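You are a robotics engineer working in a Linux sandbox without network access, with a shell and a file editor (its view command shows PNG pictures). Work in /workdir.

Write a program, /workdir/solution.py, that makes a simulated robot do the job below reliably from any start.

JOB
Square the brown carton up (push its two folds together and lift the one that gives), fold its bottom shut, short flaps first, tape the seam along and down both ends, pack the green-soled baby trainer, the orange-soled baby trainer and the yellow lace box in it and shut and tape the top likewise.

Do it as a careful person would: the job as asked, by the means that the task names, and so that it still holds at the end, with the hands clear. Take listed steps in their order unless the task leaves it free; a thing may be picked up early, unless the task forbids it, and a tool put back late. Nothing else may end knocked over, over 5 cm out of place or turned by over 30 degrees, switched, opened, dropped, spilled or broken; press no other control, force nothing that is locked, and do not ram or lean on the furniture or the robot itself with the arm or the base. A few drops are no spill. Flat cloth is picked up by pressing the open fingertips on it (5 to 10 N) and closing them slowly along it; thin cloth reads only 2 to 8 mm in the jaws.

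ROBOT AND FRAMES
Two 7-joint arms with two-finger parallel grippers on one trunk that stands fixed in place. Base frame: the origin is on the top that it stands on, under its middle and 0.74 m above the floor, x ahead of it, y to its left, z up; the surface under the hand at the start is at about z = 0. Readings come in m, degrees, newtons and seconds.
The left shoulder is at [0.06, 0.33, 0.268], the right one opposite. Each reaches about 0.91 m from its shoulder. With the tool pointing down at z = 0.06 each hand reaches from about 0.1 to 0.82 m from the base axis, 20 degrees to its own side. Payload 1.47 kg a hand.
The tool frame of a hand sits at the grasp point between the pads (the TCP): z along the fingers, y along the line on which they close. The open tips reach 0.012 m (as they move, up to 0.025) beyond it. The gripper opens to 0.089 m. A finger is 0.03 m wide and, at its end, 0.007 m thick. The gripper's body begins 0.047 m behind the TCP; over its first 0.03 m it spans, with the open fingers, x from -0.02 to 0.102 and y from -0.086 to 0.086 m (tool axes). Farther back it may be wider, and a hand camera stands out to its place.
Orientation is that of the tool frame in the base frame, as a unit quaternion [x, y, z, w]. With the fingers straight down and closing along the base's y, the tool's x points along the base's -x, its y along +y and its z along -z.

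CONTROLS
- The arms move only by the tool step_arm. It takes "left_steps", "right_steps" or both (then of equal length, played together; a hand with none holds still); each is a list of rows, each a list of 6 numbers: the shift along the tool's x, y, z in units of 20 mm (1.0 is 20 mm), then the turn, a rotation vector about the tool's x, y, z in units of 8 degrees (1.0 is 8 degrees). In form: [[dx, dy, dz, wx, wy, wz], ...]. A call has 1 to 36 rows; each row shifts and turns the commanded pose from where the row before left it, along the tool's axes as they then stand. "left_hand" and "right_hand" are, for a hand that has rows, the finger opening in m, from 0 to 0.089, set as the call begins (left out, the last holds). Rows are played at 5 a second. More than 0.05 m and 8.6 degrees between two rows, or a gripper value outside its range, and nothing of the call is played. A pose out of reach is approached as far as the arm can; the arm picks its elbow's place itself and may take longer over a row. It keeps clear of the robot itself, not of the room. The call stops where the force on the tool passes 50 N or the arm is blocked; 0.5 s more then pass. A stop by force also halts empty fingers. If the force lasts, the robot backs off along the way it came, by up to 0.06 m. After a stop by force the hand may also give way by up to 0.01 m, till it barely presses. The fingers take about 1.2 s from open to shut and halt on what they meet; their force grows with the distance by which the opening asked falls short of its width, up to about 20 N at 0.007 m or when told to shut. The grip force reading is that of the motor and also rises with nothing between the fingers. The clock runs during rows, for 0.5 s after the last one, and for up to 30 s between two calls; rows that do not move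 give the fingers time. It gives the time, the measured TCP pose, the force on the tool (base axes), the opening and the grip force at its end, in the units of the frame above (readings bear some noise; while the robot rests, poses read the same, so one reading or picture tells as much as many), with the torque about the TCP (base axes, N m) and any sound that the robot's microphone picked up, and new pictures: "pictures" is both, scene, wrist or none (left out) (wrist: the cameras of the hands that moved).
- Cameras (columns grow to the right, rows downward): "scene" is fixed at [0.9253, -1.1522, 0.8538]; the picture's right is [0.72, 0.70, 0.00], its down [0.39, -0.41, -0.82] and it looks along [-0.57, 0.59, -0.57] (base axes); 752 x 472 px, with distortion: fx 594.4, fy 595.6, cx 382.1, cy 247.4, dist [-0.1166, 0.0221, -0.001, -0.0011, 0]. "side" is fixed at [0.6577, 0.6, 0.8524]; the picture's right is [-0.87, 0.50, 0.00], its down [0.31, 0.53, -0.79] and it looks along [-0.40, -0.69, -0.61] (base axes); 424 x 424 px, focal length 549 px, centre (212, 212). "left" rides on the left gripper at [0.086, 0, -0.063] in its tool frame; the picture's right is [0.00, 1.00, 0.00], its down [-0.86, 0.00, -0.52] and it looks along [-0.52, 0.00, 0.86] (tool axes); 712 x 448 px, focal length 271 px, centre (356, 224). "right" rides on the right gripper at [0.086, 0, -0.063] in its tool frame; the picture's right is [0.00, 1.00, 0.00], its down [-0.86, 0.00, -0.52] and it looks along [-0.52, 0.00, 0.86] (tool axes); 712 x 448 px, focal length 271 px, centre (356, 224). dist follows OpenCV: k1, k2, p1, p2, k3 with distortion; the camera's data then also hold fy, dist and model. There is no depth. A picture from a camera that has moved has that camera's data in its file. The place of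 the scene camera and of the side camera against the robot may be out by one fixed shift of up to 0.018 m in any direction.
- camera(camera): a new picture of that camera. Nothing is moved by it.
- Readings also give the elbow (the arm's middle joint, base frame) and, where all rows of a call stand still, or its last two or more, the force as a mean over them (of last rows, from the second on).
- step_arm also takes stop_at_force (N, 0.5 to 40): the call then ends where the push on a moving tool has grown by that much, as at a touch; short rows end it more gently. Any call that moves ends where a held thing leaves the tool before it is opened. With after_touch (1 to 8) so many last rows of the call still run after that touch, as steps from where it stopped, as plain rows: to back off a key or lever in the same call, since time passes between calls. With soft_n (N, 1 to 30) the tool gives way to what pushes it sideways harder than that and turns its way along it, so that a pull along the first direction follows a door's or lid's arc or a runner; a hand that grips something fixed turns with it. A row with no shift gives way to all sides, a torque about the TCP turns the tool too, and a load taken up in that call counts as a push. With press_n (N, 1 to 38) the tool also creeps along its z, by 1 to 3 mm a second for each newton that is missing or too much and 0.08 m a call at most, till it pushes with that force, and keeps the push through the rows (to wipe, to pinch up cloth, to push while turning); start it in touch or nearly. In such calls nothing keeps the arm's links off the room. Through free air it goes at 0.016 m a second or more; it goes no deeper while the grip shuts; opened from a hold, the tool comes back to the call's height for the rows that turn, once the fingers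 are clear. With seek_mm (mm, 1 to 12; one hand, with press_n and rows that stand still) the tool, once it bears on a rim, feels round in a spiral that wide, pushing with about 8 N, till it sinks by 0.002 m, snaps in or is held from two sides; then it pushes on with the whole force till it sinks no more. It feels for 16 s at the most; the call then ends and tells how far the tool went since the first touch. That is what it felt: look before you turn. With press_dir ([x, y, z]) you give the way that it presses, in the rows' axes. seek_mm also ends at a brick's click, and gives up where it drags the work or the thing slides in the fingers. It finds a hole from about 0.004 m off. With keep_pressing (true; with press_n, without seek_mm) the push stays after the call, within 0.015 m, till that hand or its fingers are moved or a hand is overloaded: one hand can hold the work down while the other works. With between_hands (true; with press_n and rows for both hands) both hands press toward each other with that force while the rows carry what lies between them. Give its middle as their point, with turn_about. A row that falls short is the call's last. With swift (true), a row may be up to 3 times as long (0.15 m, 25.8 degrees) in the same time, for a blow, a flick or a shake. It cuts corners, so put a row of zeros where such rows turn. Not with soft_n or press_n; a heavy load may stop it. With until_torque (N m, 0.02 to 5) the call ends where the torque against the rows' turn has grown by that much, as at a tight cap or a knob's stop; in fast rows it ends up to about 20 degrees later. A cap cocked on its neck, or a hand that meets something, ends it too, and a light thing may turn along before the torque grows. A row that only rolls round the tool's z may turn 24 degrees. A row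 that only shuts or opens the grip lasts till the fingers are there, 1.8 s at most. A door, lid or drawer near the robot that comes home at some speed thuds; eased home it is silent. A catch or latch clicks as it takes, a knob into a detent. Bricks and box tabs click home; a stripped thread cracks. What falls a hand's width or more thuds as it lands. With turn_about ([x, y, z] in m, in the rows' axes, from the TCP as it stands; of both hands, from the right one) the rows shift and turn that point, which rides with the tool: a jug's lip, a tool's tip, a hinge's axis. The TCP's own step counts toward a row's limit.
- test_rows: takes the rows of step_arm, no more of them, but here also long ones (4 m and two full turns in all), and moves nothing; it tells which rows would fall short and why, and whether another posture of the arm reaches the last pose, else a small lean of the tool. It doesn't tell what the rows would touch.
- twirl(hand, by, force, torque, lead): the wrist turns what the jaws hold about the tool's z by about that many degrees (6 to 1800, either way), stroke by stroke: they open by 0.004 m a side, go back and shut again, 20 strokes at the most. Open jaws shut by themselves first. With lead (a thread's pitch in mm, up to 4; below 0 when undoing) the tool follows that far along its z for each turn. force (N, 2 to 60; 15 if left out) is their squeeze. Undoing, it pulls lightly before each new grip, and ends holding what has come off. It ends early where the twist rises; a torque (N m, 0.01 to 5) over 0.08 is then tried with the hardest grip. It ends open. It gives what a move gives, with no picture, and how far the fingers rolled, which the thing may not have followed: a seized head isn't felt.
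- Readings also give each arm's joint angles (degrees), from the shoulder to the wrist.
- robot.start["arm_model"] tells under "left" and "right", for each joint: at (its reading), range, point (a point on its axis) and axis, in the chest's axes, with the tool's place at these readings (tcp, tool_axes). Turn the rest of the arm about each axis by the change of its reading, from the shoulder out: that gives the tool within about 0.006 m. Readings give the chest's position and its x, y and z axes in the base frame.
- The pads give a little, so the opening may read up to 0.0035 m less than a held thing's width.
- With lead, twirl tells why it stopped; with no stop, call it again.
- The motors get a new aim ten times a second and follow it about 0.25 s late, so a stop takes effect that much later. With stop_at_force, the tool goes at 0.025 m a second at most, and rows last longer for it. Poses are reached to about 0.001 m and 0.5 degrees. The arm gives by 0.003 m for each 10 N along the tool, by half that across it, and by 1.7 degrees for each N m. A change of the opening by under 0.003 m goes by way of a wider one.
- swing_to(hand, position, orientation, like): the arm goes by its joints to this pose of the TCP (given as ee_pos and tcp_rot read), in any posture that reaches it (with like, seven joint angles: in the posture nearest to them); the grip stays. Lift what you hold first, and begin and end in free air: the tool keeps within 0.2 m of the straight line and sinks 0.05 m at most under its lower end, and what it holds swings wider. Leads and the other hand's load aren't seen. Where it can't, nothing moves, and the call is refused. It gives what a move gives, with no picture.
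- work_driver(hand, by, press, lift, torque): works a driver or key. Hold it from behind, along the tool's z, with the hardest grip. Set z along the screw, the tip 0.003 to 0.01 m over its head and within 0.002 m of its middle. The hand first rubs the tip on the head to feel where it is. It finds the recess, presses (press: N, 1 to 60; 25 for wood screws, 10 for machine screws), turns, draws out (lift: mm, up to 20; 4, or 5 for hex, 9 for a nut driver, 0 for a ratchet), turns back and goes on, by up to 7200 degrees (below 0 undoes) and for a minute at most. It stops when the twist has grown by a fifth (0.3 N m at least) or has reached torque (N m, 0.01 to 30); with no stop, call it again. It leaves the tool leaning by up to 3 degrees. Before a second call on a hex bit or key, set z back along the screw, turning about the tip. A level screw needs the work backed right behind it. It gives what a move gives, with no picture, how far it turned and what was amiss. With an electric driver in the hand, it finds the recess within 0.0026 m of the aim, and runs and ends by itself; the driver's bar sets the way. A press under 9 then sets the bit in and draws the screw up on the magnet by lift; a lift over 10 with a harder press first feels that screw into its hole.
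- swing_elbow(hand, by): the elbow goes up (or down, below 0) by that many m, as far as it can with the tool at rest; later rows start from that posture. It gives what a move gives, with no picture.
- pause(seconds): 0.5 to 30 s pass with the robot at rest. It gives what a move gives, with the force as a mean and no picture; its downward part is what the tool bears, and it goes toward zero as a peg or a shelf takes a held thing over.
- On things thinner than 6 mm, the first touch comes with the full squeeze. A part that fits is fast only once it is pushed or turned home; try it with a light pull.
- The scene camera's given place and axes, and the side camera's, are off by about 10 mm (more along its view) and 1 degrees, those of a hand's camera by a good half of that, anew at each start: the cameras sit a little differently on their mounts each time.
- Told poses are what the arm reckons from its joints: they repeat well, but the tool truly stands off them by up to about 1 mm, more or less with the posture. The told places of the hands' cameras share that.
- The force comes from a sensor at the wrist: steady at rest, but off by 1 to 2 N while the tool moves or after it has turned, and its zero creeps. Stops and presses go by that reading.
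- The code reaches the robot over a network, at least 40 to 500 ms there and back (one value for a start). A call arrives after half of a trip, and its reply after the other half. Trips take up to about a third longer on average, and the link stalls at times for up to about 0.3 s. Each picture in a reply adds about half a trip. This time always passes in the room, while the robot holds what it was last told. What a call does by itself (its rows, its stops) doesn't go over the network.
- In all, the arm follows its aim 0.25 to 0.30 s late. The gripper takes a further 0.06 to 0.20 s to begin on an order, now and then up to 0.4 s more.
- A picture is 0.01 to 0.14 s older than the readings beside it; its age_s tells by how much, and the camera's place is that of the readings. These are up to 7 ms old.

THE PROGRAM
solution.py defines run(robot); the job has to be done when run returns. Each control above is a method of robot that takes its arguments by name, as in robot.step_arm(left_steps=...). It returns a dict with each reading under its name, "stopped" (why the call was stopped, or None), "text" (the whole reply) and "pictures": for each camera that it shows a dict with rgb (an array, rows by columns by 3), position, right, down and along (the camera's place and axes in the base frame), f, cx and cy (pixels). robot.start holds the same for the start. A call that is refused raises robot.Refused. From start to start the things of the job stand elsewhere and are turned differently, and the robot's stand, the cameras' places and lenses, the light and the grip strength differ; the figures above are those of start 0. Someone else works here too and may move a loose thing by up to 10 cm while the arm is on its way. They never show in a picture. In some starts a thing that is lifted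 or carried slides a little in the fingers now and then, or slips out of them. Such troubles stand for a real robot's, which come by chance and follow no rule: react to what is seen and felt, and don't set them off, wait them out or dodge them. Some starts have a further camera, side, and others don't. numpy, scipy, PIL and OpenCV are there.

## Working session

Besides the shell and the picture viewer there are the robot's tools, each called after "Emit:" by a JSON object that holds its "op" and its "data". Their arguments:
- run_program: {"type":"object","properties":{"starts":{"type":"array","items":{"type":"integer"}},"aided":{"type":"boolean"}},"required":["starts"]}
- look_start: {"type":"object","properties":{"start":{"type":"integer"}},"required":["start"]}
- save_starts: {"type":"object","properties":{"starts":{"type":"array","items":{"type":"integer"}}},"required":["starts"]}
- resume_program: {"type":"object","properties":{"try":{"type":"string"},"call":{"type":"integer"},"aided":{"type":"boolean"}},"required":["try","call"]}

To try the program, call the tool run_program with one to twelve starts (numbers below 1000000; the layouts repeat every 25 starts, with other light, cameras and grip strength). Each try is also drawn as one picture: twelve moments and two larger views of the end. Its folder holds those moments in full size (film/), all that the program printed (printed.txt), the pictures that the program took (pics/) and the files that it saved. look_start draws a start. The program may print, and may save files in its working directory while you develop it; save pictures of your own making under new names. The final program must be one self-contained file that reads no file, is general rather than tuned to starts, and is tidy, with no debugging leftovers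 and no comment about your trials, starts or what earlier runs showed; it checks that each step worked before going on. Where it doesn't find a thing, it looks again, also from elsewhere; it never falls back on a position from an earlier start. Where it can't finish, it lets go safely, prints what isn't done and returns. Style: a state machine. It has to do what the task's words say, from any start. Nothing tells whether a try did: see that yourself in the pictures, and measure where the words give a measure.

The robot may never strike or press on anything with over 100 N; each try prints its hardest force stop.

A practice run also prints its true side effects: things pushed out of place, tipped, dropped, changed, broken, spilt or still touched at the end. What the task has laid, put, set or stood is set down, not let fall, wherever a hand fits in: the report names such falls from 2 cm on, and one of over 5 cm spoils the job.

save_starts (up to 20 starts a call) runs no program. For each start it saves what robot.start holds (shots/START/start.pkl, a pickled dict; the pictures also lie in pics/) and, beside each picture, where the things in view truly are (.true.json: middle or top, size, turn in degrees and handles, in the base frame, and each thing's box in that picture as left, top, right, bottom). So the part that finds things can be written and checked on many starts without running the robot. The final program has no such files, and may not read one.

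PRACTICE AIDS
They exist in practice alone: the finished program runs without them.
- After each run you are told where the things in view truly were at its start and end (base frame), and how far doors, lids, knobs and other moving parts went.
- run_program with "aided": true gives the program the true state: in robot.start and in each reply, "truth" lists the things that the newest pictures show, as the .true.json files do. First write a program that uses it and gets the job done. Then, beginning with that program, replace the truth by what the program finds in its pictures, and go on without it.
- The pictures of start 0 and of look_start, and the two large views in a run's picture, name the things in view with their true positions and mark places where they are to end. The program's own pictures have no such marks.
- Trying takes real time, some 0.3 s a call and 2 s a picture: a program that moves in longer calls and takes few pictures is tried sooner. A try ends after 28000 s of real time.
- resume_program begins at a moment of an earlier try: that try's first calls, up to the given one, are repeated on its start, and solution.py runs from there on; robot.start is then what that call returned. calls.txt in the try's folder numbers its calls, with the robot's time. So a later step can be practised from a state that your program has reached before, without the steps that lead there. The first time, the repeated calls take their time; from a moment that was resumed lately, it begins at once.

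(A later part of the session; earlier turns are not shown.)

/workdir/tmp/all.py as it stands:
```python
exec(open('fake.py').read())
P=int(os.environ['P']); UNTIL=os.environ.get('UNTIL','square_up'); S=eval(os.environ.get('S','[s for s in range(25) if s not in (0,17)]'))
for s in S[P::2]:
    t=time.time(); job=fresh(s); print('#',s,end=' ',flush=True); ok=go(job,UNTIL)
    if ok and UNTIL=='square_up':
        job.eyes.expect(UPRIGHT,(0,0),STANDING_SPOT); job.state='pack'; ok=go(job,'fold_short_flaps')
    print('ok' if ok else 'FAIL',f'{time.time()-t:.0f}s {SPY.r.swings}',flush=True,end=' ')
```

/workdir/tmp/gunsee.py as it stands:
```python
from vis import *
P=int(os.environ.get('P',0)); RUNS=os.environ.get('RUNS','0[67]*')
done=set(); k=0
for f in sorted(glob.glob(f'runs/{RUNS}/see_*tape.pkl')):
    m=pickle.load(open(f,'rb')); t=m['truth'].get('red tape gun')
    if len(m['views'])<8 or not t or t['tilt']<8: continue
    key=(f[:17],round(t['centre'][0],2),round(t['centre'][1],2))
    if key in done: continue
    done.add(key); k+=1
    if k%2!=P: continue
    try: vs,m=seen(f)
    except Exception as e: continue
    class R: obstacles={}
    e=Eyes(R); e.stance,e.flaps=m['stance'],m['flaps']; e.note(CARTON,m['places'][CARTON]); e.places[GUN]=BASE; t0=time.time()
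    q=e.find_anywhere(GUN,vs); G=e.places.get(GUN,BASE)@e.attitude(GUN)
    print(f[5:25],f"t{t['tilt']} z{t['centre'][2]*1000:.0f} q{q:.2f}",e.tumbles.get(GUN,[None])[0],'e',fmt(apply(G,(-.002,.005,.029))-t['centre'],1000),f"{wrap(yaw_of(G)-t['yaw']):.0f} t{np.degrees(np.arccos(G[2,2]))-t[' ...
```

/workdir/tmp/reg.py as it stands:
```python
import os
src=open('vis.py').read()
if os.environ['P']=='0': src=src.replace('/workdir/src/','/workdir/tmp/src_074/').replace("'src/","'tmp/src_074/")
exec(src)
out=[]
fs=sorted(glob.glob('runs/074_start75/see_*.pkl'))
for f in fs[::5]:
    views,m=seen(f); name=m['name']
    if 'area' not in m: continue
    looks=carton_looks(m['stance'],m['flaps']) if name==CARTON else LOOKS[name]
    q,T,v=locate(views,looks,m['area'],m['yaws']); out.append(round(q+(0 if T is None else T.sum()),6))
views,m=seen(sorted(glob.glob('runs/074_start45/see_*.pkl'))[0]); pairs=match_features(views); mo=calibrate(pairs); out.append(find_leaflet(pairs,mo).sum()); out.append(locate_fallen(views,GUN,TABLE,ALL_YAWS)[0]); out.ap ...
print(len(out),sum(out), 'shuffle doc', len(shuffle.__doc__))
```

```bash
cd /workdir && (T=1500 ./par tmp/gunsee.py | sort > tmp/gunsee.txt); paste - - < tmp/gunsee.txt | cut -c1-170
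```

```text
060_start21/see_0436 t90 z49 q0.84 -90 e -2,2,1 1 t-0 prop 0 7s	066_start26/see_0405 t90 z46 q0.84 90 e -1,1,-1 -1 t-0 prop 0 6s
068_start1/see_0128_ t90 z52 q0.73 -90 e 1,-2,-2 1 t-0 prop 0 6s	068_start10/see_0146 t90 z49 q0.85 -90 e 2,1,1 1 t-0 prop 0 7s
068_start12/see_0145 t90 z50 q0.59 -90 e -0,1,-0 0 t-0 prop 0 23s	068_start13/see_0127 t90 z49 q0.85 -90 e 1,1,1 0 t-0 prop 0 3s
068_start16/see_0145 t176 z27 q0.89 180 e 3,2,-0 1 t2 prop 0 3s	068_start22/see_0130 t176 z27 q0.81 180 e 2,0,-0 0 t2 prop 0 3s
068_start3/see_0205_ t176 z27 q0.86 180 e 2,-1,-0 1 t2 prop 0 4s	068_start6/see_0180_ t90 z52 q0.63 -90 e 1,-0,-2 1 t-0 prop 0 26s
068_start7/see_0130_ t90 z46 q0.78 90 e 2,1,-1 0 t-0 prop 0 3s	068_start9/see_0129_ t90 z50 q0.58 -90 e 1,-1,-0 1 t-0 prop 0 27s
069_start10/see_0152 t90 z49 q0.80 -90 e 1,0,1 0 t-0 prop 0 6s	069_start16/see_0144 t176 z27 q0.90 180 e 2,1,-0 2 t2 prop 0 5s
069_start16/see_0181 t176 z27 q0.74 180 e 1,-5,-7 1 t-0 prop 3 23s	069_start22/see_0164 t176 z27 q0.77 180 e 1,-0,-0 1 t2 prop 0 3s
069_start22/see_0202 t176 z27 q0.77 180 e 2,-4,-0 2 t2 prop 0 3s	069_start22/see_0237 t90 z49 q0.70 -90 e 2,-1,1 0 t-0 prop 0 3s
069_start3/see_0131_ t90 z49 q0.77 -90 e -0,-0,1 -0 t-0 prop 0 6s	069_start6/see_0178_ t180 z29 q0.72 180 e 0,1,-2 1 t-2 prop 0 3s
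069_start7/see_0130_ t176 z27 q0.69 180 e 0,-0,-0 0 t2 prop 0 3s	069_start7/see_0165_ t90 z49 q0.75 -90 e 1,1,1 0 t-0 prop 0 3s
069_start9/see_0163_ t90 z49 q0.64 -90 e 1,1,1 1 t-0 prop 0 26s	071_start16/see_0504 t176 z27 q0.83 180 e 1,1,-0 0 t2 prop 0 3s
071_start16/see_0543 t90 z49 q0.72 -90 e 1,1,1 -1 t-0 prop 0 3s	071_start22/see_0162 t90 z49 q0.84 -90 e 1,-0,1 0 t-0 prop 0 3s
071_start22/see_0433 t176 z27 q0.89 180 e 1,1,-0 1 t2 prop 0 4s	071_start22/see_0486 t176 z27 q0.88 180 e 2,1,-0 0 t2 prop 0 3s
071_start3/see_0184_ t90 z49 q0.86 -90 e 0,0,1 0 t-0 prop 0 6s	071_start3/see_0370_ t176 z27 q0.88 180 e 1,-1,-0 0 t2 prop 0 4s
071_start3/see_0397_ t176 z27 q0.81 180 e 1,2,-0 -0 t2 prop 0 5s	071_start3/see_0430_ t90 z49 q0.63 -90 e 1,3,1 -0 t-0 prop 0 26s
071_start6/see_0160_ t90 z52 q0.71 -90 e 0,-0,-2 0 t-0 prop 0 6s	071_start6/see_0269_ t90 z52 q0.67 -90 e 1,-0,-2 0 t-0 prop 0 5s
071_start9/see_0127_ t180 z29 q0.68 180 e 1,0,-2 2 t-2 prop 0 3s	071_start9/see_0158_ t180 z29 q0.76 180 e -0,4,6 -0 t-7 prop 7 23s
071_start9/see_0236_ t90 z49 q0.68 -90 e -0,0,1 -0 t-0 prop 0 3s	071_start9/see_0407_ t180 z29 q0.65 180 e 1,1,-2 1 t-2 prop 0 25s
071_start9/see_0445_ t90 z49 q0.65 -90 e 1,0,1 -0 t-0 prop 0 5s	073_start39/see_0712 t90 z46 q0.77 90 e 2,0,-1 -0 t-0 prop 0 5s
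074_start75/see_0855 t90 z46 q0.56 90 e -3,-3,-1 -1 t-0 prop 0 28s	076_start53/see_0272 t90 z87 q0.74 -90 e -0,0,-0 1 t-0 prop 70 29s
076_start53/see_0420 t176 z27 q0.80 180 e 1,0,-0 1 t2 prop 0 6s	076_start55/see_0315 t90 z77 q0.78 -90 e -1,1,3 -0 t2 prop 47 35s
076_start55/see_0498 t19 z50 q0.96 0 e -2,1,-3 0 t0 prop 19 34s	076_start56/see_0345 t90 z72 q0.70 -90 e 1,-1,3 0 t0 prop 34 45s
076_start58/see_0270 t179 z29 q0.63 180 e 2,-1,8 1 t-5 prop 6 29s	076_start60/see_0286 t16 z38 q0.87 None e -2,-2,-9 -1 t-16 prop 0 1s
076_start61/see_0417 t93 z402 q0.00 None e -283,-110,-373 -107 t-93 prop 0 27s	076_start64/see_0257 t176 z27 q0.80 180 e 1,-1,-0 0 t2 prop 0 7s
077_start66/see_0392 t90 z49 q0.86 -90 e 1,1,1 1 t-0 prop 0 12s	077_start66/see_0708 t90 z49 q0.80 -90 e 0,1,1 0 t-0 prop 0 9s
077_start68/see_0451 t90 z49 q0.81 -90 e -0,-0,1 0 t-0 prop 0 8s	077_start71/see_0414 t90 z49 q0.83 -90 e -0,1,1 1 t-0 prop 0 8s
077_start74/see_0732 t36 z70 q0.95 0 e 0,1,1 -1 t2 prop 38 44s	077_start76/see_0407 t90 z49 q0.74 -90 e -0,-0,1 -0 t-0 prop 0 7s
077_start76/see_0585 t176 z27 q0.79 180 e 1,-1,-0 1 t2 prop 0 9s	077_start76/see_0620 t90 z49 q0.81 -90 e -1,0,1 0 t-0 prop 0 7s
077_start76/see_1101 t90 z49 q0.83 -90 e -0,-0,1 0 t-0 prop 0 7s	077_start77/see_1341 t90 z49 q0.79 -90 e 1,2,1 1 t-0 prop 0 8s
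077_start78/see_0503 t176 z27 q0.76 180 e 1,-1,-0 1 t2 prop 0 8s	077_start78/see_0548 t176 z27 q0.59 180 e -1,1,-0 1 t2 prop 0 35s
077_start78/see_0583 t90 z49 q0.73 -90 e -1,-2,1 -0 t-0 prop 0 7s	077_start79/see_0626 t176 z27 q0.83 180 e 1,1,-0 1 t2 prop 0 6s
077_start79/see_0655 t176 z27 q0.81 180 e 2,0,-0 0 t2 prop 0 5s	077_start79/see_0689 t90 z49 q0.75 -90 e 2,-0,1 0 t-0 prop 0 6s
077_start79/see_0780 t176 z27 q0.91 180 e 2,1,-0 1 t2 prop 0 6s	
```

```bash
cd /workdir && python3 wrap.py; ./par tmp/reg.py | tail -8 | cut -c1-200
```

```text
14 54.08091033015845 shuffle doc 117
14 54.09499483720071 shuffle doc 110
```

```bash
cd /workdir && S="[0,17,9,3]" UNTIL=done T=560 ./par tmp/all.py | tail -12 | cut -c1-220; ./mk; wc -l solution.py; awk 'length>120' solution.py | wc -l
```

```text
# 0 oRp-30>28,28,0 gRp45>4,-74,172 lRp15>30,37,-165 tRp40>19,-57,15     plan between_hands 6.7 mut 177 | l 26,-50,17,157,21,61,120 o/r 71,92 lim 15 | r 82,-82,-35,161,-38,85,160 o/r 68,122 lim 10
lLp-8oLp-18gRp15>28,34,180 gLp26tRp40>2,15,-179 ok 38s 190 # 9 gRp-15>31,34,180 oRp0>31,26,0 lRp0>32,18,-180     plan between_hands 6.7 mut 177 | l 26,-50,17,157,21,61,120 o/r 71,45 lim 15 | r 82,-82,-35,161,-38,85,160 o
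lLp-8oLp-18gLp20ok 16s 147 # 17 oRp45    plan grasp 4.7 mut 429 | r 32,-81,-66,159,-50,133,-160 o/r 64,23 lim 15
>28,34,45 gRp-15>15,-72,22 lRp0>31,23,-180 tRp40>19,-57,15     plan between_hands 6.8 mut 177 | l 26,-50,17,157,21,61,120 o/r 71,97 lim 15 | r 82,-82,-35,161,-38,85,160 o/r 68,122 lim 10
lLp-8oLp-18gRp15>28,34,180 gLp26tRp40>2,15,-179 ok 42s 192 # 3 gRp-15>31,34,180 oRp-15>31,26,0 lRp-15>32,18,0     plan between_hands 6.7 mut 177 | l 26,-50,17,157,21,61,120 o/r 71,61 lim 15 | r 82,-82,-35,161,-38,85,160 
lLp-8oLp-18gLp20ok 23s 157 
2270 solution.py
0
```

Emit:
{"op": "run_program", "data": {"starts": [120,121,122,123,124,126,131,135,137,139,140,143]}}

```text
start 120: the program ran to its end; ended at 1454 s after 732 calls; force stops 0; side effects: none; picture: runs/078_start120/film.png
truly, at the start (base frame, m): brown carton middle [0.126, -0.095, 0.002], turned -90.0 degrees; green-soled baby trainer middle [0.183, 0.231, 0.029], turned 141.0 degrees; brown carton inside top [0.086, -0.095, 0.079], turned -90.0 degrees; orange-soled baby trainer middle [0.206, 0.11, 0.029], turned -86.0 degrees; yellow lace box middle [0.0, 0.184, 0.013], turned -150.0 degrees; leaflet middle [0.485, -0.17, 0.133], turned -90.0 degrees; notebook middle [0.501, 0.295, 0.007], turned -10.0 degrees; brown carton left top flap middle [0.206, -0.06, 0.008], turned to 0.0 degrees (shut 90.0, open 0.0); brown carton front top flap middle [0.21, -0.095, 0.002], turned to 0.0 degrees (shut 90.0, open 0.0); brown carton back top flap middle [0.21, -0.245, 0.011], turned to 0.0 degrees (shut 90.0, open 0.0); brown carton left wall middle [0.126, -0.06, 0.008], turned to 2.0 degrees (shut 90.0, open 0.0); brown carton right top flap middle [0.206, -0.28, 0.004],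 turned to -0.0 degrees (shut 90.0, open 0.0); brown carton back wall middle [0.126, -0.245, 0.011], turned to 178.0 degrees (shut 90.0, open 0.0); brown carton left bottom flap middle [0.046, -0.06, 0.008], turned to 0.0 degrees (shut 90.0, open 0.0)
truly, at the end (base frame, m): brown carton middle [0.348, -0.031, 0.047], turned -91.0 degrees; green-soled baby trainer middle [0.279, -0.06, 0.036], turned -180.0 degrees; brown carton inside top [0.271, -0.03, 0.008], turned -91.0 degrees; orange-soled baby trainer middle [0.223, -0.011, 0.035], turned 180.0 degrees; yellow lace box middle [0.327, 0.028, 0.02], turned -91.0 degrees; brown carton left top flap middle [0.274, 0.041, 0.089], turned to 90.0 degrees (shut 90.0, open 0.0); brown carton right top flap middle [0.269, -0.107, 0.089], turned to 90.0 degrees (shut 90.0, open 0.0); brown carton back top flap middle [0.233, -0.035, 0.093], turned to 90.3 degrees (shut 90.0, open 0.0); brown carton front top flap middle [0.31, -0.031, 0.093], turned to 90.3 degrees (shut 90.0, open 0.0); brown carton right wall middle [0.27, -0.145, 0.047], turned to 87.7 degrees (shut 90.0, open 0.0); brown carton left wall middle [0.273, 0.079, 0.047], turned to 87.7 degrees (shut 90.0, open 0.0); brown carton back wall middle [0.195, -0.035, 0.047], turned to 92.3 degrees (shut 90.0, open 0.0); leaflet middle [0.485, -0.17, 0.133], turned -90.0 degrees; brown carton left bottom flap middle [0.274, 0.041, 0.005], turned to 89.7 degrees (shut 90.0, open 0.0); brown carton back bottom flap middle [0.233, -0.035, 0.002], turned to 90.0 degrees (shut 90.0, open 0.0); brown carton front bottom flap middle [0.31, -0.031, 0.002], turned to 90.0 degrees (shut 90.0, open 0.0)
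truly, parts that move: brown carton left top flap turns from 90 (shut) to 0 (open) degrees: 0 at the start, 0 to 107.5 on the way, 90 at the end; brown carton front top flap turns from 90 (shut) to 0 (open) degrees: 0 at the start, -1.5 to 90.8 on the way, 90.3 at the end; brown carton back top flap turns from 90 (shut) to 0 (open) degrees: 0 at the start, -0.5 to 90.3 on the way, 90.3 at the end; brown carton left wall turns from 90 (shut) to 0 (open) degrees: 2 at the start, 2 to 135 on the way, 87.7 at the end; brown carton right top flap turns from 90 (shut) to 0 (open) degrees: -0 at the start, -0.1 to 110.7 on the way, 90 at the end; brown carton back wall turns from 90 (shut) to 0 (open) degrees: 178 at the start, 45 to 178 on the way, 92.3 at the end; brown carton left bottom flap turns from 90 (shut) to 0 (open) degrees: 0 at the start, 0 to 149.8 on the way, 89.7 at the end; brown carton back bottom flap turns from 90 (shut) to 0 (open) degrees: 0 at the start, 0 to 90.3 on the way, 90 at the end
pack: the lace box is not where it was

start 121: the program ran to its end; ended at 1364 s after 638 calls; force stops 0; side effects: none; picture: runs/078_start121/film.png
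truly, at the start (base frame, m): green-soled baby trainer middle [0.184, 0.246, 0.029], turned 25.0 degrees; brown carton inside top [0.086, -0.095, 0.079], turned -90.0 degrees; orange-soled baby trainer middle [0.236, 0.103, 0.029], turned 112.0 degrees; yellow lace box middle [0.063, 0.218, 0.013], turned 109.0 degrees; leaflet middle [0.485, -0.17, 0.133], turned -90.0 degrees; notebook middle [0.501, 0.295, 0.007], turned -10.0 degrees; brown carton left top flap middle [0.206, -0.06, 0.008], turned to 0.0 degrees (shut 90.0, open 0.0); brown carton front top flap middle [0.21, -0.095, 0.002], turned to 0.0 degrees (shut 90.0, open 0.0); brown carton back top flap middle [0.21, -0.245, 0.011], turned to 0.0 degrees (shut 90.0, open 0.0); brown carton right top flap middle [0.206, -0.28, 0.004], turned to -0.0 degrees (shut 90.0, open 0.0); brown carton left wall middle [0.126, -0.06, 0.008], turned to 2.0 degrees (shut 90.0, open 0.0); brown carton back wall middle [0.126, -0.245, 0.011], turned to 178.0 degrees (shut 90.0, open 0.0)
truly, at the end (base frame, m): brown carton middle [0.348, -0.03, 0.047], turned -91.0 degrees; orange-soled baby trainer middle [0.223, -0.011, 0.035], turned -179.0 degrees; yellow lace box middle [0.327, 0.027, 0.02], turned 89.0 degrees; brown carton left top flap middle [0.274, 0.042, 0.089], turned to 90.0 degrees (shut 90.0, open 0.0); brown carton right top flap middle [0.269, -0.106, 0.089], turned to 90.0 degrees (shut 90.0, open 0.0); brown carton back top flap middle [0.233, -0.035, 0.093], turned to 90.2 degrees (shut 90.0, open 0.0); brown carton front top flap middle [0.31, -0.03, 0.093], turned to 90.3 degrees (shut 90.0, open 0.0); brown carton left wall middle [0.273, 0.08, 0.047], turned to 87.7 degrees (shut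 90.0, open 0.0); brown carton right wall middle [0.27, -0.144, 0.047], turned to 87.7 degrees (shut 90.0, open 0.0); brown carton back wall middle [0.195, -0.034, 0.047], turned to 92.3 degrees (shut 90.0, open 0.0); leaflet middle [0.485, -0.17, 0.133], turned -90.0 degrees; brown carton left bottom flap middle [0.274, 0.042, 0.005], turned to 89.7 degrees (shut 90.0, open 0.0); brown carton back bottom flap middle [0.233, -0.035, 0.002], turned to 90.0 degrees (shut 90.0, open 0.0); brown carton front bottom flap middle [0.31, -0.03, 0.002], turned to 90.0 degrees (shut 90.0, open 0.0)
truly, parts that move: brown carton left top flap turns from 90 (shut) to 0 (open) degrees: 0 at the start, 0 to 107.5 on the way, 90 at the end; brown carton front top flap turns from 90 (shut) to 0 (open) degrees: 0 at the start, -1.6 to 90.8 on the way, 90.3 at the end; brown carton back top flap turns from 90 (shut) to 0 (open) degrees: 0 at the start, 0 to 90.3 on the way, 90.2 at the end; brown carton right top flap turns from 90 (shut) to 0 (open) degrees: -0 at the start, -0 to 111.3 on the way, 90 at the end; brown carton left wall turns from 90 (shut) to 0 (open) degrees: 2 at the start, 2 to 135 on the way, 87.7 at the end; brown carton back wall turns from 90 (shut) to 0 (open) degrees: 178 at the start, 45 to 178 on the way, 92.3 at the end; brown carton left bottom flap turns from 90 (shut) to 0 (open) degrees: 0 at the start, 0 to 153 on the way, 89.7 at the end; brown carton front bottom flap turns from 90 (shut) to 0 (open) degrees: 0 at the start, 0 to 90.3 on the way, 90 at the end

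start 122: the program ran to its end; ended at 1234 s after 658 calls; force stops 0; side effects: none; picture: runs/078_start122/film.png
truly, at the start (base frame, m): green-soled baby trainer middle [0.168, 0.215, 0.029], turned -85.0 degrees; brown carton inside top [0.11, -0.131, 0.079], turned -94.0 degrees; orange-soled baby trainer middle [0.161, 0.111, 0.029], turned -85.0 degrees; yellow lace box middle [-0.003, 0.214, 0.013], turned -99.0 degrees; leaflet middle [0.499, -0.089, 0.133], turned -87.0 degrees; notebook middle [0.501, 0.295, 0.007], turned -10.0 degrees; brown carton left top flap middle [0.232, -0.104, 0.008], turned to 0.0 degrees (shut 90.0, open 0.0); brown carton front top flap middle [0.233, -0.139, 0.002], turned to 0.0 degrees (shut 90.0, open 0.0); brown carton back top flap middle [0.223, -0.289, 0.011], turned to 0.0 degrees (shut 90.0, open 0.0); brown carton right top flap middle [0.216, -0.324, 0.004], turned to -0.0 degrees (shut 90.0, open 0.0); brown carton left wall middle [0.152, -0.098, 0.008], turned to 2.0 degrees (shut 90.0, open 0.0); brown carton back wall middle [0.139, -0.283, 0.011], turned to 178.0 degrees (shut 90.0, open 0.0); brown carton right wall middle [0.137, -0.318, 0.004], turned to 2.0 degrees (shut 90.0, open 0.0)
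truly, at the end (base frame, m): brown carton middle [0.355, -0.032, 0.047], turned -92.0 degrees; green-soled baby trainer middle [0.286, -0.063, 0.036], turned 180.0 degrees; brown carton inside top [0.279, -0.03, 0.008], turned -92.0 degrees; orange-soled baby trainer middle [0.23, -0.01, 0.035], turned 180.0 degrees; yellow lace box middle [0.335, 0.024, 0.02], turned -92.0 degrees; brown carton left top flap middle [0.282, 0.041, 0.089], turned to 90.0 degrees (shut 90.0, open 0.0); brown carton right top flap middle [0.275, -0.106, 0.089], turned to 90.0 degrees (shut 90.0, open 0.0); brown carton back top flap middle [0.24, -0.034, 0.093], turned to 90.3 degrees (shut 90.0, open 0.0); brown carton front top flap middle [0.317, -0.031, 0.093], turned to 90.3 degrees (shut 90.0, open 0.0); brown carton right wall middle [0.275, -0.144, 0.047], turned to 87.7 degrees (shut 90.0, open 0.0); brown carton left wall middle [0.282, 0.079, 0.047], turned to 87.7 degrees (shut 90.0, open 0.0); brown carton back wall middle [0.202, -0.033, 0.047], turned to 92.3 degrees (shut 90.0, open 0.0); brown carton left bottom flap middle [0.282, 0.041, 0.005], turned to 89.7 degrees (shut 90.0, open 0.0); leaflet middle [0.499, -0.089, 0.133], turned -87.0 degrees; brown carton back bottom flap middle [0.24, -0.034, 0.002], turned to 90.0 degrees (shut 90.0, open 0.0); brown carton front bottom flap middle [0.317, -0.031, 0.002], turned to 90.0 degrees (shut 90.0, open 0.0)
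truly, parts that move: brown carton left top flap turns from 90 (shut) to 0 (open) degrees: 0 at the start, 0 to 107.5 on the way, 90 at the end; brown carton front top flap turns from 90 (shut) to 0 (open) degrees: 0 at the start, -1.5 to 90.8 on the way, 90.3 at the end; brown carton back top flap turns from 90 (shut) to 0 (open) degrees: 0 at the start, -0.2 to 90.3 on the way, 90.3 at the end; brown carton right top flap turns from 90 (shut) to 0 (open) degrees: -0 at the start, -0 to 110.3 on the way, 90 at the end; brown carton left wall turns from 90 (shut) to 0 (open) degrees: 2 at the start, 2 to 135 on the way, 87.7 at the end; brown carton back wall turns from 90 (shut) to 0 (open) degrees: 178 at the start, 45 to 178 on the way, 92.3 at the end; brown carton right wall turns from 90 (shut) to 0 (open) degrees: 2 at the start, 2 to 135 on the way, 87.7 at the end; brown carton back bottom flap turns from 90 (shut) to 0 (open) degrees: 0 at the start, 0 to 90.3 on the way, 90 at the end
clear_bench: the orange-soled trainer is not where it was

start 123: the program ran to its end; ended at 1213 s after 650 calls; force stops 0; side effects: none; picture: runs/078_start123/film.png
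truly, at the start (base frame, m): green-soled baby trainer middle [0.265, 0.221, 0.029], turned 146.0 degrees; brown carton inside top [0.086, -0.095, 0.079], turned -90.0 degrees; orange-soled baby trainer middle [0.225, 0.076, 0.029], turned 65.0 degrees; yellow lace box middle [0.001, 0.141, 0.013], turned 175.0 degrees; leaflet middle [0.485, -0.17, 0.133], turned -90.0 degrees; notebook middle [0.501, 0.295, 0.007], turned -10.0 degrees; brown carton front top flap middle [0.21, -0.095, 0.002], turned to 0.0 degrees (shut 90.0, open 0.0); brown carton left top flap middle [0.206, -0.06, 0.008], turned to 0.0 degrees (shut 90.0, open 0.0); brown carton back top flap middle [0.21, -0.245, 0.011], turned to 0.0 degrees (shut 90.0, open 0.0); brown carton right top flap middle [0.206, -0.28, 0.004], turned to -0.0 degrees (shut 90.0, open 0.0); brown carton left wall middle [0.126, -0.06, 0.008], turned to 2.0 degrees (shut 90.0, open 0.0); brown carton back wall middle [0.126, -0.245, 0.011], turned to 178.0 degrees (shut 90.0, open 0.0); brown carton right wall middle [0.126, -0.28, 0.004], turned to 2.0 degrees (shut 90.0, open 0.0)
truly, at the end (base frame, m): brown carton middle [0.348, -0.03, 0.047], turned -91.0 degrees; green-soled baby trainer middle [0.277, -0.059, 0.036], turned 178.0 degrees; orange-soled baby trainer middle [0.223, -0.01, 0.035], turned -179.0 degrees; yellow lace box middle [0.327, 0.029, 0.02], turned 89.0 degrees; brown carton left top flap middle [0.274, 0.042, 0.089], turned to 90.0 degrees (shut 90.0, open 0.0); brown carton right top flap middle [0.269, -0.106, 0.089], turned to 90.0 degrees (shut 90.0, open 0.0); brown carton back top flap middle [0.233, -0.035, 0.093], turned to 90.2 degrees (shut 90.0, open 0.0); brown carton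 front top flap middle [0.31, -0.03, 0.093], turned to 90.3 degrees (shut 90.0, open 0.0); brown carton right wall middle [0.27, -0.144, 0.047], turned to 87.7 degrees (shut 90.0, open 0.0); brown carton left wall middle [0.273, 0.08, 0.047], turned to 87.7 degrees (shut 90.0, open 0.0); brown carton back wall middle [0.195, -0.034, 0.047], turned to 92.3 degrees (shut 90.0, open 0.0); leaflet middle [0.485, -0.17, 0.133], turned -90.0 degrees; brown carton left bottom flap middle [0.274, 0.042, 0.005], turned to 89.7 degrees (shut 90.0, open 0.0); brown carton back bottom flap middle [0.233, -0.035, 0.002], turned to 90.0 degrees (shut 90.0, open 0.0); brown carton front bottom flap middle [0.31, -0.03, 0.002], turned to 90.0 degrees (shut 90.0, open 0.0)
truly, parts that move: brown carton front top flap turns from 90 (shut) to 0 (open) degrees: 0 at the start, -1.6 to 90.8 on the way, 90.3 at the end; brown carton left top flap turns from 90 (shut) to 0 (open) degrees: 0 at the start, 0 to 107.4 on the way, 90 at the end; brown carton back top flap turns from 90 (shut) to 0 (open) degrees: 0 at the start, -0.3 to 90.3 on the way, 90.2 at the end; brown carton right top flap turns from 90 (shut) to 0 (open) degrees: -0 at the start, -0.1 to 111.4 on the way, 90 at the end; brown carton left wall turns from 90 (shut) to 0 (open) degrees: 2 at the start, 2 to 135 on the way, 87.7 at the end; brown carton back wall turns from 90 (shut) to 0 (open) degrees: 178 at the start, 45 to 178 on the way, 92.3 at the end; brown carton right wall turns from 90 (shut) to 0 (open) degrees: 2 at the start, 2 to 135 on the way, 87.7 at the end; brown carton left bottom flap turns from 90 (shut) to 0 (open) degrees: 0 at the start, 0 to 148.6 on the way, 89.7 at the end

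start 124: the program ran to its end; ended at 1446 s after 655 calls; force stops 0; side effects: none; picture: runs/078_start124/film.png
truly, at the start (base frame, m): green-soled baby trainer middle [0.196, 0.211, 0.029], turned -169.0 degrees; brown carton inside top [0.086, -0.145, 0.079], turned -90.0 degrees; orange-soled baby trainer middle [0.206, 0.06, 0.029], turned -86.0 degrees; yellow lace box middle [0.029, 0.116, 0.013], turned -2.0 degrees; leaflet middle [0.485, -0.22, 0.133], turned -90.0 degrees; notebook middle [0.501, 0.245, 0.007], turned -10.0 degrees; brown carton back top flap middle [0.21, -0.295, 0.011], turned to 0.0 degrees (shut 90.0, open 0.0); brown carton front top flap middle [0.21, -0.145, 0.002], turned to 0.0 degrees (shut 90.0, open 0.0); brown carton left top flap middle [0.206, -0.11, 0.008], turned to 0.0 degrees (shut 90.0, open 0.0); brown carton back wall middle [0.126, -0.295, 0.011], turned to 178.0 degrees (shut 90.0, open 0.0); brown carton left wall middle [0.126, -0.11, 0.008], turned to 2.0 degrees (shut 90.0, open 0.0)
truly, at the end (base frame, m): brown carton middle [0.348, -0.033, 0.047], turned -90.0 degrees; brown carton inside top [0.271, -0.033, 0.008], turned -90.0 degrees; orange-soled baby trainer middle [0.222, -0.02, 0.035], turned -177.0 degrees; yellow lace box middle [0.326, 0.022, 0.02], turned -90.0 degrees; brown carton right top flap middle [0.27, -0.109, 0.089], turned to 90.0 degrees (shut 90.0, open 0.0); brown carton left top flap middle [0.272, 0.038, 0.089], turned to 90.0 degrees (shut 90.0, open 0.0); brown carton back top flap middle [0.233, -0.039, 0.093], turned to 90.3 degrees (shut 90.0, open 0.0); brown carton front top flap middle [0.31, -0.033, 0.093], turned to 90.3 degrees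 (shut 90.0, open 0.0); brown carton left wall middle [0.271, 0.076, 0.047], turned to 87.7 degrees (shut 90.0, open 0.0); brown carton right wall middle [0.272, -0.148, 0.047], turned to 87.7 degrees (shut 90.0, open 0.0); brown carton back wall middle [0.195, -0.039, 0.047], turned to 92.3 degrees (shut 90.0, open 0.0); leaflet middle [0.485, -0.22, 0.133], turned -90.0 degrees; brown carton left bottom flap middle [0.272, 0.038, 0.005], turned to 89.7 degrees (shut 90.0, open 0.0); brown carton back bottom flap middle [0.233, -0.039, 0.002], turned to 90.0 degrees (shut 90.0, open 0.0); brown carton front bottom flap middle [0.31, -0.033, 0.002], turned to 90.0 degrees (shut 90.0, open 0.0)
truly, parts that move: brown carton back top flap turns from 90 (shut) to 0 (open) degrees: 0 at the start, -0.6 to 90.3 on the way, 90.3 at the end; brown carton front top flap turns from 90 (shut) to 0 (open) degrees: 0 at the start, -1.8 to 90.8 on the way, 90.3 at the end; brown carton left top flap turns from 90 (shut) to 0 (open) degrees: 0 at the start, 0 to 107.8 on the way, 90 at the end; brown carton back wall turns from 90 (shut) to 0 (open) degrees: 178 at the start, 45 to 178 on the way, 92.3 at the end; brown carton left wall turns from 90 (shut) to 0 (open) degrees: 2 at the start, 2 to 135 on the way, 87.7 at the end; brown carton back bottom flap turns from 90 (shut) to 0 (open) degrees: 0 at the start, 0 to 90.3 on the way, 90 at the end; brown carton left bottom flap turns from 90 (shut) to 0 (open) degrees: 0 at the start, 0 to 149.7 on the way, 89.7 at the end; brown carton front bottom flap turns from 90 (shut) to 0 (open) degrees: 0 at the start, 0 to 90.3 on the way, 90 at the end
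pack: the lace box is not where it was

start 126: the program ran to its end; ended at 1490 s after 697 calls; force stops 0; side effects: none; picture: runs/078_start126/film.png
truly, at the start (base frame, m): brown carton middle [0.126, -0.095, 0.002], turned -90.0 degrees; green-soled baby trainer middle [0.217, 0.288, 0.029], turned 122.0 degrees; brown carton inside top [0.086, -0.095, 0.079], turned -90.0 degrees; orange-soled baby trainer middle [0.227, 0.104, 0.029], turned 63.0 degrees; yellow lace box middle [0.1, 0.083, 0.013], turned -81.0 degrees; leaflet middle [0.485, -0.17, 0.133], turned -90.0 degrees; notebook middle [0.501, 0.295, 0.007], turned -10.0 degrees; brown carton front top flap middle [0.21, -0.095, 0.002], turned to 0.0 degrees (shut 90.0, open 0.0); brown carton back top flap middle [0.21, -0.245, 0.011], turned to 0.0 degrees (shut 90.0, open 0.0); brown carton left top flap middle [0.206, -0.06, 0.008], turned to 0.0 degrees (shut 90.0, open 0.0); brown carton right top flap middle [0.206, -0.28, 0.004], turned to -0.0 degrees (shut 90.0, open 0.0); brown carton left wall middle [0.126, -0.06, 0.008], turned to 2.0 degrees (shut 90.0, open 0.0); brown carton back wall middle [0.126, -0.245, 0.011], turned to 178.0 degrees (shut 90.0, open 0.0)
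truly, at the end (base frame, m): brown carton middle [0.348, -0.031, 0.047], turned -91.0 degrees; green-soled baby trainer middle [0.277, -0.061, 0.036], turned -179.0 degrees; brown carton inside top [0.271, -0.029, 0.008], turned -91.0 degrees; orange-soled baby trainer middle [0.222, -0.012, 0.035], turned -179.0 degrees; yellow lace box middle [0.326, 0.024, 0.02], turned 89.0 degrees; brown carton left top flap middle [0.273, 0.041, 0.089], turned to 90.0 degrees (shut 90.0, open 0.0); brown carton right top flap middle [0.268, -0.106, 0.089], turned to 90.0 degrees (shut 90.0, open 0.0); brown carton back top flap middle [0.232, -0.035, 0.093], turned to 90.3 degrees (shut 90.0, open 0.0); brown carton front top flap middle [0.309, -0.03, 0.093], turned to 90.3 degrees (shut 90.0, open 0.0); brown carton left wall middle [0.272, 0.08, 0.047], turned to 87.7 degrees (shut 90.0, open 0.0); brown carton right wall middle [0.269, -0.144, 0.047], turned to 87.7 degrees (shut 90.0, open 0.0); brown carton back wall middle [0.194, -0.034, 0.047], turned to 92.3 degrees (shut 90.0, open 0.0); leaflet middle [0.485, -0.17, 0.133], turned -90.0 degrees; brown carton left bottom flap middle [0.273, 0.041, 0.005], turned to 89.7 degrees (shut 90.0, open 0.0); brown carton back bottom flap middle [0.232, -0.035, 0.002], turned to 90.0 degrees (shut 90.0, open 0.0); brown carton front bottom flap middle [0.309, -0.03, 0.002], turned to 90.0 degrees (shut 90.0, open 0.0)
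truly, parts that move: brown carton front top flap turns from 90 (shut) to 0 (open) degrees: 0 at the start, -1.7 to 90.8 on the way, 90.3 at the end; brown carton back top flap turns from 90 (shut) to 0 (open) degrees: 0 at the start, -0.5 to 90.3 on the way, 90.3 at the end; brown carton left top flap turns from 90 (shut) to 0 (open) degrees: 0 at the start, 0 to 107.6 on the way, 90 at the end; brown carton right top flap turns from 90 (shut) to 0 (open) degrees: -0 at the start, -0 to 110.5 on the way, 90 at the end; brown carton left wall turns from 90 (shut) to 0 (open) degrees: 2 at the start, 2 to 135 on the way, 87.7 at the end; brown carton back wall turns from 90 (shut) to 0 (open) degrees: 178 at the start, 45 to 178 on the way, 92.3 at the end; brown carton left bottom flap turns from 90 (shut) to 0 (open) degrees: 0 at the start, 0 to 151.6 on the way, 89.7 at the end; brown carton front bottom flap turns from 90 (shut) to 0 (open) degrees: 0 at the start, 0 to 90.3 on the way, 90 at the end
clear_bench: the orange-soled trainer is not where it was
clear_bench: the orange-soled trainer is not where it was

start 131: the program ran to its end; ended at 1484 s after 733 calls; force stops 0; side effects: none; picture: runs/078_start131/film.png
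truly, at the start (base frame, m): green-soled baby trainer middle [0.171, 0.301, 0.029], turned 4.0 degrees; brown carton inside top [0.107, -0.089, 0.079], turned -72.0 degrees; orange-soled baby trainer middle [0.183, 0.148, 0.029], turned -120.0 degrees; yellow lace box middle [0.037, 0.223, 0.013], turned -134.0 degrees; notebook middle [0.501, 0.295, 0.007], turned -10.0 degrees; leaflet middle [0.419, -0.164, 0.133], turned -81.0 degrees; brown carton front top flap middle [0.225, -0.051, 0.002], turned to 0.0 degrees (shut 90.0, open 0.0); brown carton left top flap middle [0.21, -0.019, 0.008], turned to 0.0 degrees (shut 90.0, open 0.0); brown carton back top flap middle [0.27, -0.194, 0.011], turned to 0.0 degrees (shut 90.0, open 0.0); brown carton right top flap middle [0.277, -0.229, 0.004], turned to -0.0 degrees (shut 90.0, open 0.0); brown carton left wall middle [0.134, -0.043, 0.008], turned to 2.0 degrees (shut 90.0, open 0.0); brown carton back wall middle [0.19, -0.22, 0.011], turned to 178.0 degrees (shut 90.0, open 0.0); brown carton right wall middle [0.2, -0.253, 0.004], turned to 2.0 degrees (shut 90.0, open 0.0); brown carton left bottom flap middle [0.058, -0.067, 0.008], turned to 0.0 degrees (shut 90.0, open 0.0); brown carton front bottom flap middle [0.065, -0.102, 0.002], turned to 0.0 degrees (shut 90.0, open 0.0)
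truly, at the end (base frame, m): brown carton middle [0.348, -0.032, 0.047], turned -90.0 degrees; green-soled baby trainer middle [0.278, -0.062, 0.036], turned -179.0 degrees; brown carton inside top [0.271, -0.032, 0.008], turned -90.0 degrees; orange-soled baby trainer middle [0.222, -0.01, 0.035], turned -179.0 degrees; yellow lace box middle [0.326, 0.027, 0.02], turned 89.0 degrees; brown carton left top flap middle [0.272, 0.041, 0.089], turned to 90.0 degrees (shut 90.0, open 0.0); brown carton right top flap middle [0.27, -0.107, 0.089], turned to 90.0 degrees (shut 90.0, open 0.0); brown carton back top flap middle [0.232, -0.034, 0.093], turned to 90.2 degrees (shut 90.0, open 0.0); brown carton front top flap middle [0.309, -0.032, 0.093], turned to 90.3 degrees (shut 90.0, open 0.0); brown carton left wall middle [0.271, 0.079, 0.047], turned to 89.1 degrees (shut 90.0, open 0.0); brown carton right wall middle [0.27, -0.145, 0.047], turned to 89.1 degrees (shut 90.0, open 0.0); leaflet middle [0.459, -0.173, 0.133], turned -90.0 degrees; brown carton back wall middle [0.194, -0.033, 0.047], turned to 90.9 degrees (shut 90.0, open 0.0); brown carton left bottom flap middle [0.272, 0.041, 0.005], turned to 89.7 degrees (shut 90.0, open 0.0); brown carton back bottom flap middle [0.232, -0.034, 0.002], turned to 90.0 degrees (shut 90.0, open 0.0); brown carton front bottom flap middle [0.309, -0.032, 0.002], turned to 90.0 degrees (shut 90.0, open 0.0)
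truly, parts that move: brown carton front top flap turns from 90 (shut) to 0 (open) degrees: 0 at the start, -1.5 to 91.2 on the way, 90.3 at the end; brown carton left top flap turns from 90 (shut) to 0 (open) degrees: 0 at the start, -0.3 to 107.5 on the way, 90 at the end; brown carton back top flap turns from 90 (shut) to 0 (open) degrees: 0 at the start, 0 to 90.3 on the way, 90.2 at the end; brown carton right top flap turns from 90 (shut) to 0 (open) degrees: -0 at the start, -0 to 111.4 on the way, 90 at the end; brown carton left wall turns from 90 (shut) to 0 (open) degrees: 2 at the start, 2 to 135 on the way, 89.1 at the end; brown carton back wall turns from 90 (shut) to 0 (open) degrees: 178 at the start, 45 to 178 on the way, 90.9 at the end; brown carton right wall turns from 90 (shut) to 0 (open) degrees: 2 at the start, 2 to 135 on the way, 89.1 at the end; brown carton left bottom flap turns from 90 (shut) to 0 (open) degrees: 0 at the start, 0 to 152.1 on the way, 89.7 at the end
clear_bench: a move of the left hand was cut short
clear_bench: the green-soled trainer is not where it was

start 135: the program ran to its end; ended at 1389 s after 652 calls; force stops 0; side effects: none; picture: runs/078_start135/film.png
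truly, at the start (base frame, m): brown carton middle [0.126, -0.095, 0.002], turned -90.0 degrees; green-soled baby trainer middle [0.217, 0.262, 0.029], turned 62.0 degrees; brown carton inside top [0.086, -0.095, 0.079], turned -90.0 degrees; orange-soled baby trainer middle [0.234, 0.115, 0.029], turned 87.0 degrees; yellow lace box middle [0.059, 0.221, 0.013], turned -113.0 degrees; leaflet middle [0.485, -0.17, 0.133], turned -90.0 degrees; notebook middle [0.501, 0.295, 0.007], turned -10.0 degrees; brown carton front top flap middle [0.21, -0.095, 0.002], turned to 0.0 degrees (shut 90.0, open 0.0); brown carton left top flap middle [0.206, -0.06, 0.008], turned to 0.0 degrees (shut 90.0, open 0.0); brown carton back top flap middle [0.21, -0.245, 0.011], turned to 0.0 degrees (shut 90.0, open 0.0); brown carton left wall middle [0.126, -0.06, 0.008], turned to 2.0 degrees (shut 90.0, open 0.0); brown carton back wall middle [0.126, -0.245, 0.011], turned to 178.0 degrees (shut 90.0, open 0.0)
truly, at the end (base frame, m): brown carton middle [0.349, -0.03, 0.047], turned -91.0 degrees; green-soled baby trainer middle [0.279, -0.059, 0.036], turned 180.0 degrees; brown carton inside top [0.272, -0.029, 0.008], turned -91.0 degrees; orange-soled baby trainer middle [0.224, -0.009, 0.035], turned -179.0 degrees; yellow lace box middle [0.328, 0.028, 0.02], turned 89.0 degrees; brown carton left top flap middle [0.274, 0.041, 0.089], turned to 90.0 degrees (shut 90.0, open 0.0); brown carton right top flap middle [0.27, -0.106, 0.089], turned to 90.0 degrees (shut 90.0, open 0.0); brown carton back top flap middle [0.234, -0.035, 0.093], turned to 90.2 degrees (shut 90.0, open 0.0); brown carton front top flap middle [0.311, -0.03, 0.093], turned to 90.3 degrees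 (shut 90.0, open 0.0); brown carton left wall middle [0.273, 0.08, 0.047], turned to 87.7 degrees (shut 90.0, open 0.0); brown carton right wall middle [0.271, -0.144, 0.047], turned to 87.7 degrees (shut 90.0, open 0.0); brown carton back wall middle [0.196, -0.034, 0.047], turned to 92.3 degrees (shut 90.0, open 0.0); leaflet middle [0.485, -0.17, 0.133], turned -90.0 degrees; brown carton left bottom flap middle [0.274, 0.041, 0.005], turned to 89.7 degrees (shut 90.0, open 0.0); brown carton back bottom flap middle [0.234, -0.035, 0.002], turned to 90.0 degrees (shut 90.0, open 0.0); brown carton front bottom flap middle [0.311, -0.03, 0.002], turned to 90.0 degrees (shut 90.0, open 0.0)
truly, parts that move: brown carton front top flap turns from 90 (shut) to 0 (open) degrees: 0 at the start, -1.3 to 90.8 on the way, 90.3 at the end; brown carton left top flap turns from 90 (shut) to 0 (open) degrees: 0 at the start, 0 to 107.4 on the way, 90 at the end; brown carton back top flap turns from 90 (shut) to 0 (open) degrees: 0 at the start, -0.1 to 90.3 on the way, 90.2 at the end; brown carton left wall turns from 90 (shut) to 0 (open) degrees: 2 at the start, 2 to 135 on the way, 87.7 at the end; brown carton back wall turns from 90 (shut) to 0 (open) degrees: 178 at the start, 45 to 178 on the way, 92.3 at the end; brown carton left bottom flap turns from 90 (shut) to 0 (open) degrees: 0 at the start, 0 to 151.6 on the way, 89.7 at the end; brown carton front bottom flap turns from 90 (shut) to 0 (open) degrees: 0 at the start, 0 to 90.3 on the way, 90 at the end; brown carton back bottom flap turns from 90 (shut) to 0 (open) degrees: 0 at the start, 0 to 90.3 on the way, 90 at the end

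start 137: the program ran to its end; ended at 1407 s after 687 calls; force stops 0; side effects: none; picture: runs/078_start137/film.png
truly, at the start (base frame, m): green-soled baby trainer middle [0.155, 0.219, 0.029], turned -4.0 degrees; brown carton inside top [0.128, -0.114, 0.079], turned -85.0 degrees; orange-soled baby trainer middle [0.248, 0.164, 0.029], turned -164.0 degrees; yellow lace box middle [0.022, 0.162, 0.013], turned -124.0 degrees; leaflet middle [0.434, -0.106, 0.133], turned -95.0 degrees; notebook middle [0.501, 0.295, 0.007], turned -10.0 degrees; brown carton left top flap middle [0.243, -0.068, 0.008], turned to 0.0 degrees (shut 90.0, open 0.0); brown carton front top flap middle [0.251, -0.102, 0.002], turned to 0.0 degrees (shut 90.0, open 0.0); brown carton back top flap middle [0.265, -0.251, 0.011], turned to 0.0 degrees (shut 90.0, open 0.0); brown carton left wall middle [0.164, -0.075, 0.008], turned to 2.0 degrees (shut 90.0, open 0.0); brown carton right top flap middle [0.264, -0.287, 0.004], turned to -0.0 degrees (shut 90.0, open 0.0); brown carton back wall middle [0.181, -0.259, 0.011], turned to 178.0 degrees (shut 90.0, open 0.0); brown carton right wall middle [0.184, -0.294, 0.004], turned to 2.0 degrees (shut 90.0, open 0.0); brown carton left bottom flap middle [0.084, -0.082, 0.008], turned to 0.0 degrees (shut 90.0, open 0.0); brown carton front bottom flap middle [0.084, -0.118, 0.002], turned to 0.0 degrees (shut 90.0, open 0.0)
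truly, at the end (base frame, m): brown carton middle [0.348, -0.03, 0.047], turned -90.0 degrees; green-soled baby trainer middle [0.277, -0.06, 0.036], turned 180.0 degrees; brown carton inside top [0.271, -0.03, 0.008], turned -90.0 degrees; orange-soled baby trainer middle [0.222, -0.01, 0.035], turned -178.0 degrees; yellow lace box middle [0.326, 0.028, 0.02], turned -90.0 degrees; brown carton right top flap middle [0.27, -0.106, 0.089], turned to 90.0 degrees (shut 90.0, open 0.0); brown carton right wall middle [0.271, -0.144, 0.047], turned to 88.1 degrees (shut 90.0, open 0.0); red tape gun middle [0.28, -0.551, 0.029], turned -14.0 degrees; leaflet middle [0.46, -0.101, 0.133], turned -90.0 degrees; notebook middle [0.501, 0.295, 0.007], turned -10.0 degrees; brown carton left top flap middle [0.272, 0.041, 0.089], turned to 90.0 degrees (shut 90.0, open 0.0); brown carton left wall middle [0.271, 0.079, 0.047], turned to 88.1 degrees (shut 90.0, open 0.0); brown carton front top flap middle [0.31, -0.03, 0.093], turned to 90.3 degrees (shut 90.0, open 0.0); brown carton back top flap middle [0.232, -0.035, 0.093], turned to 90.3 degrees (shut 90.0, open 0.0)
truly, parts that move: brown carton left top flap turns from 90 (shut) to 0 (open) degrees: 0 at the start, -0.3 to 107.4 on the way, 90 at the end; brown carton front top flap turns from 90 (shut) to 0 (open) degrees: 0 at the start, -1.6 to 90.8 on the way, 90.3 at the end; brown carton back top flap turns from 90 (shut) to 0 (open) degrees: 0 at the start, -0.3 to 90.3 on the way, 90.3 at the end; brown carton left wall turns from 90 (shut) to 0 (open) degrees: 2 at the start, 2 to 135 on the way, 88.1 at the end; brown carton right top flap turns from 90 (shut) to 0 (open) degrees: -0 at the start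, -0 to 111.1 on the way, 90 at the end; brown carton back wall turns from 90 (shut) to 0 (open) degrees: 178 at the start, 45 to 178 on the way, 91.9 at the end; brown carton right wall turns from 90 (shut) to 0 (open) degrees: 2 at the start, 2 to 135 on the way, 88.1 at the end; brown carton left bottom flap turns from 90 (shut) to 0 (open) degrees: 0 at the start, 0 to 153 on the way, 89.7 at the end

start 139: the program ran to its end; ended at 1263 s after 669 calls; force stops 0; side effects: none; picture: runs/078_start139/film.png
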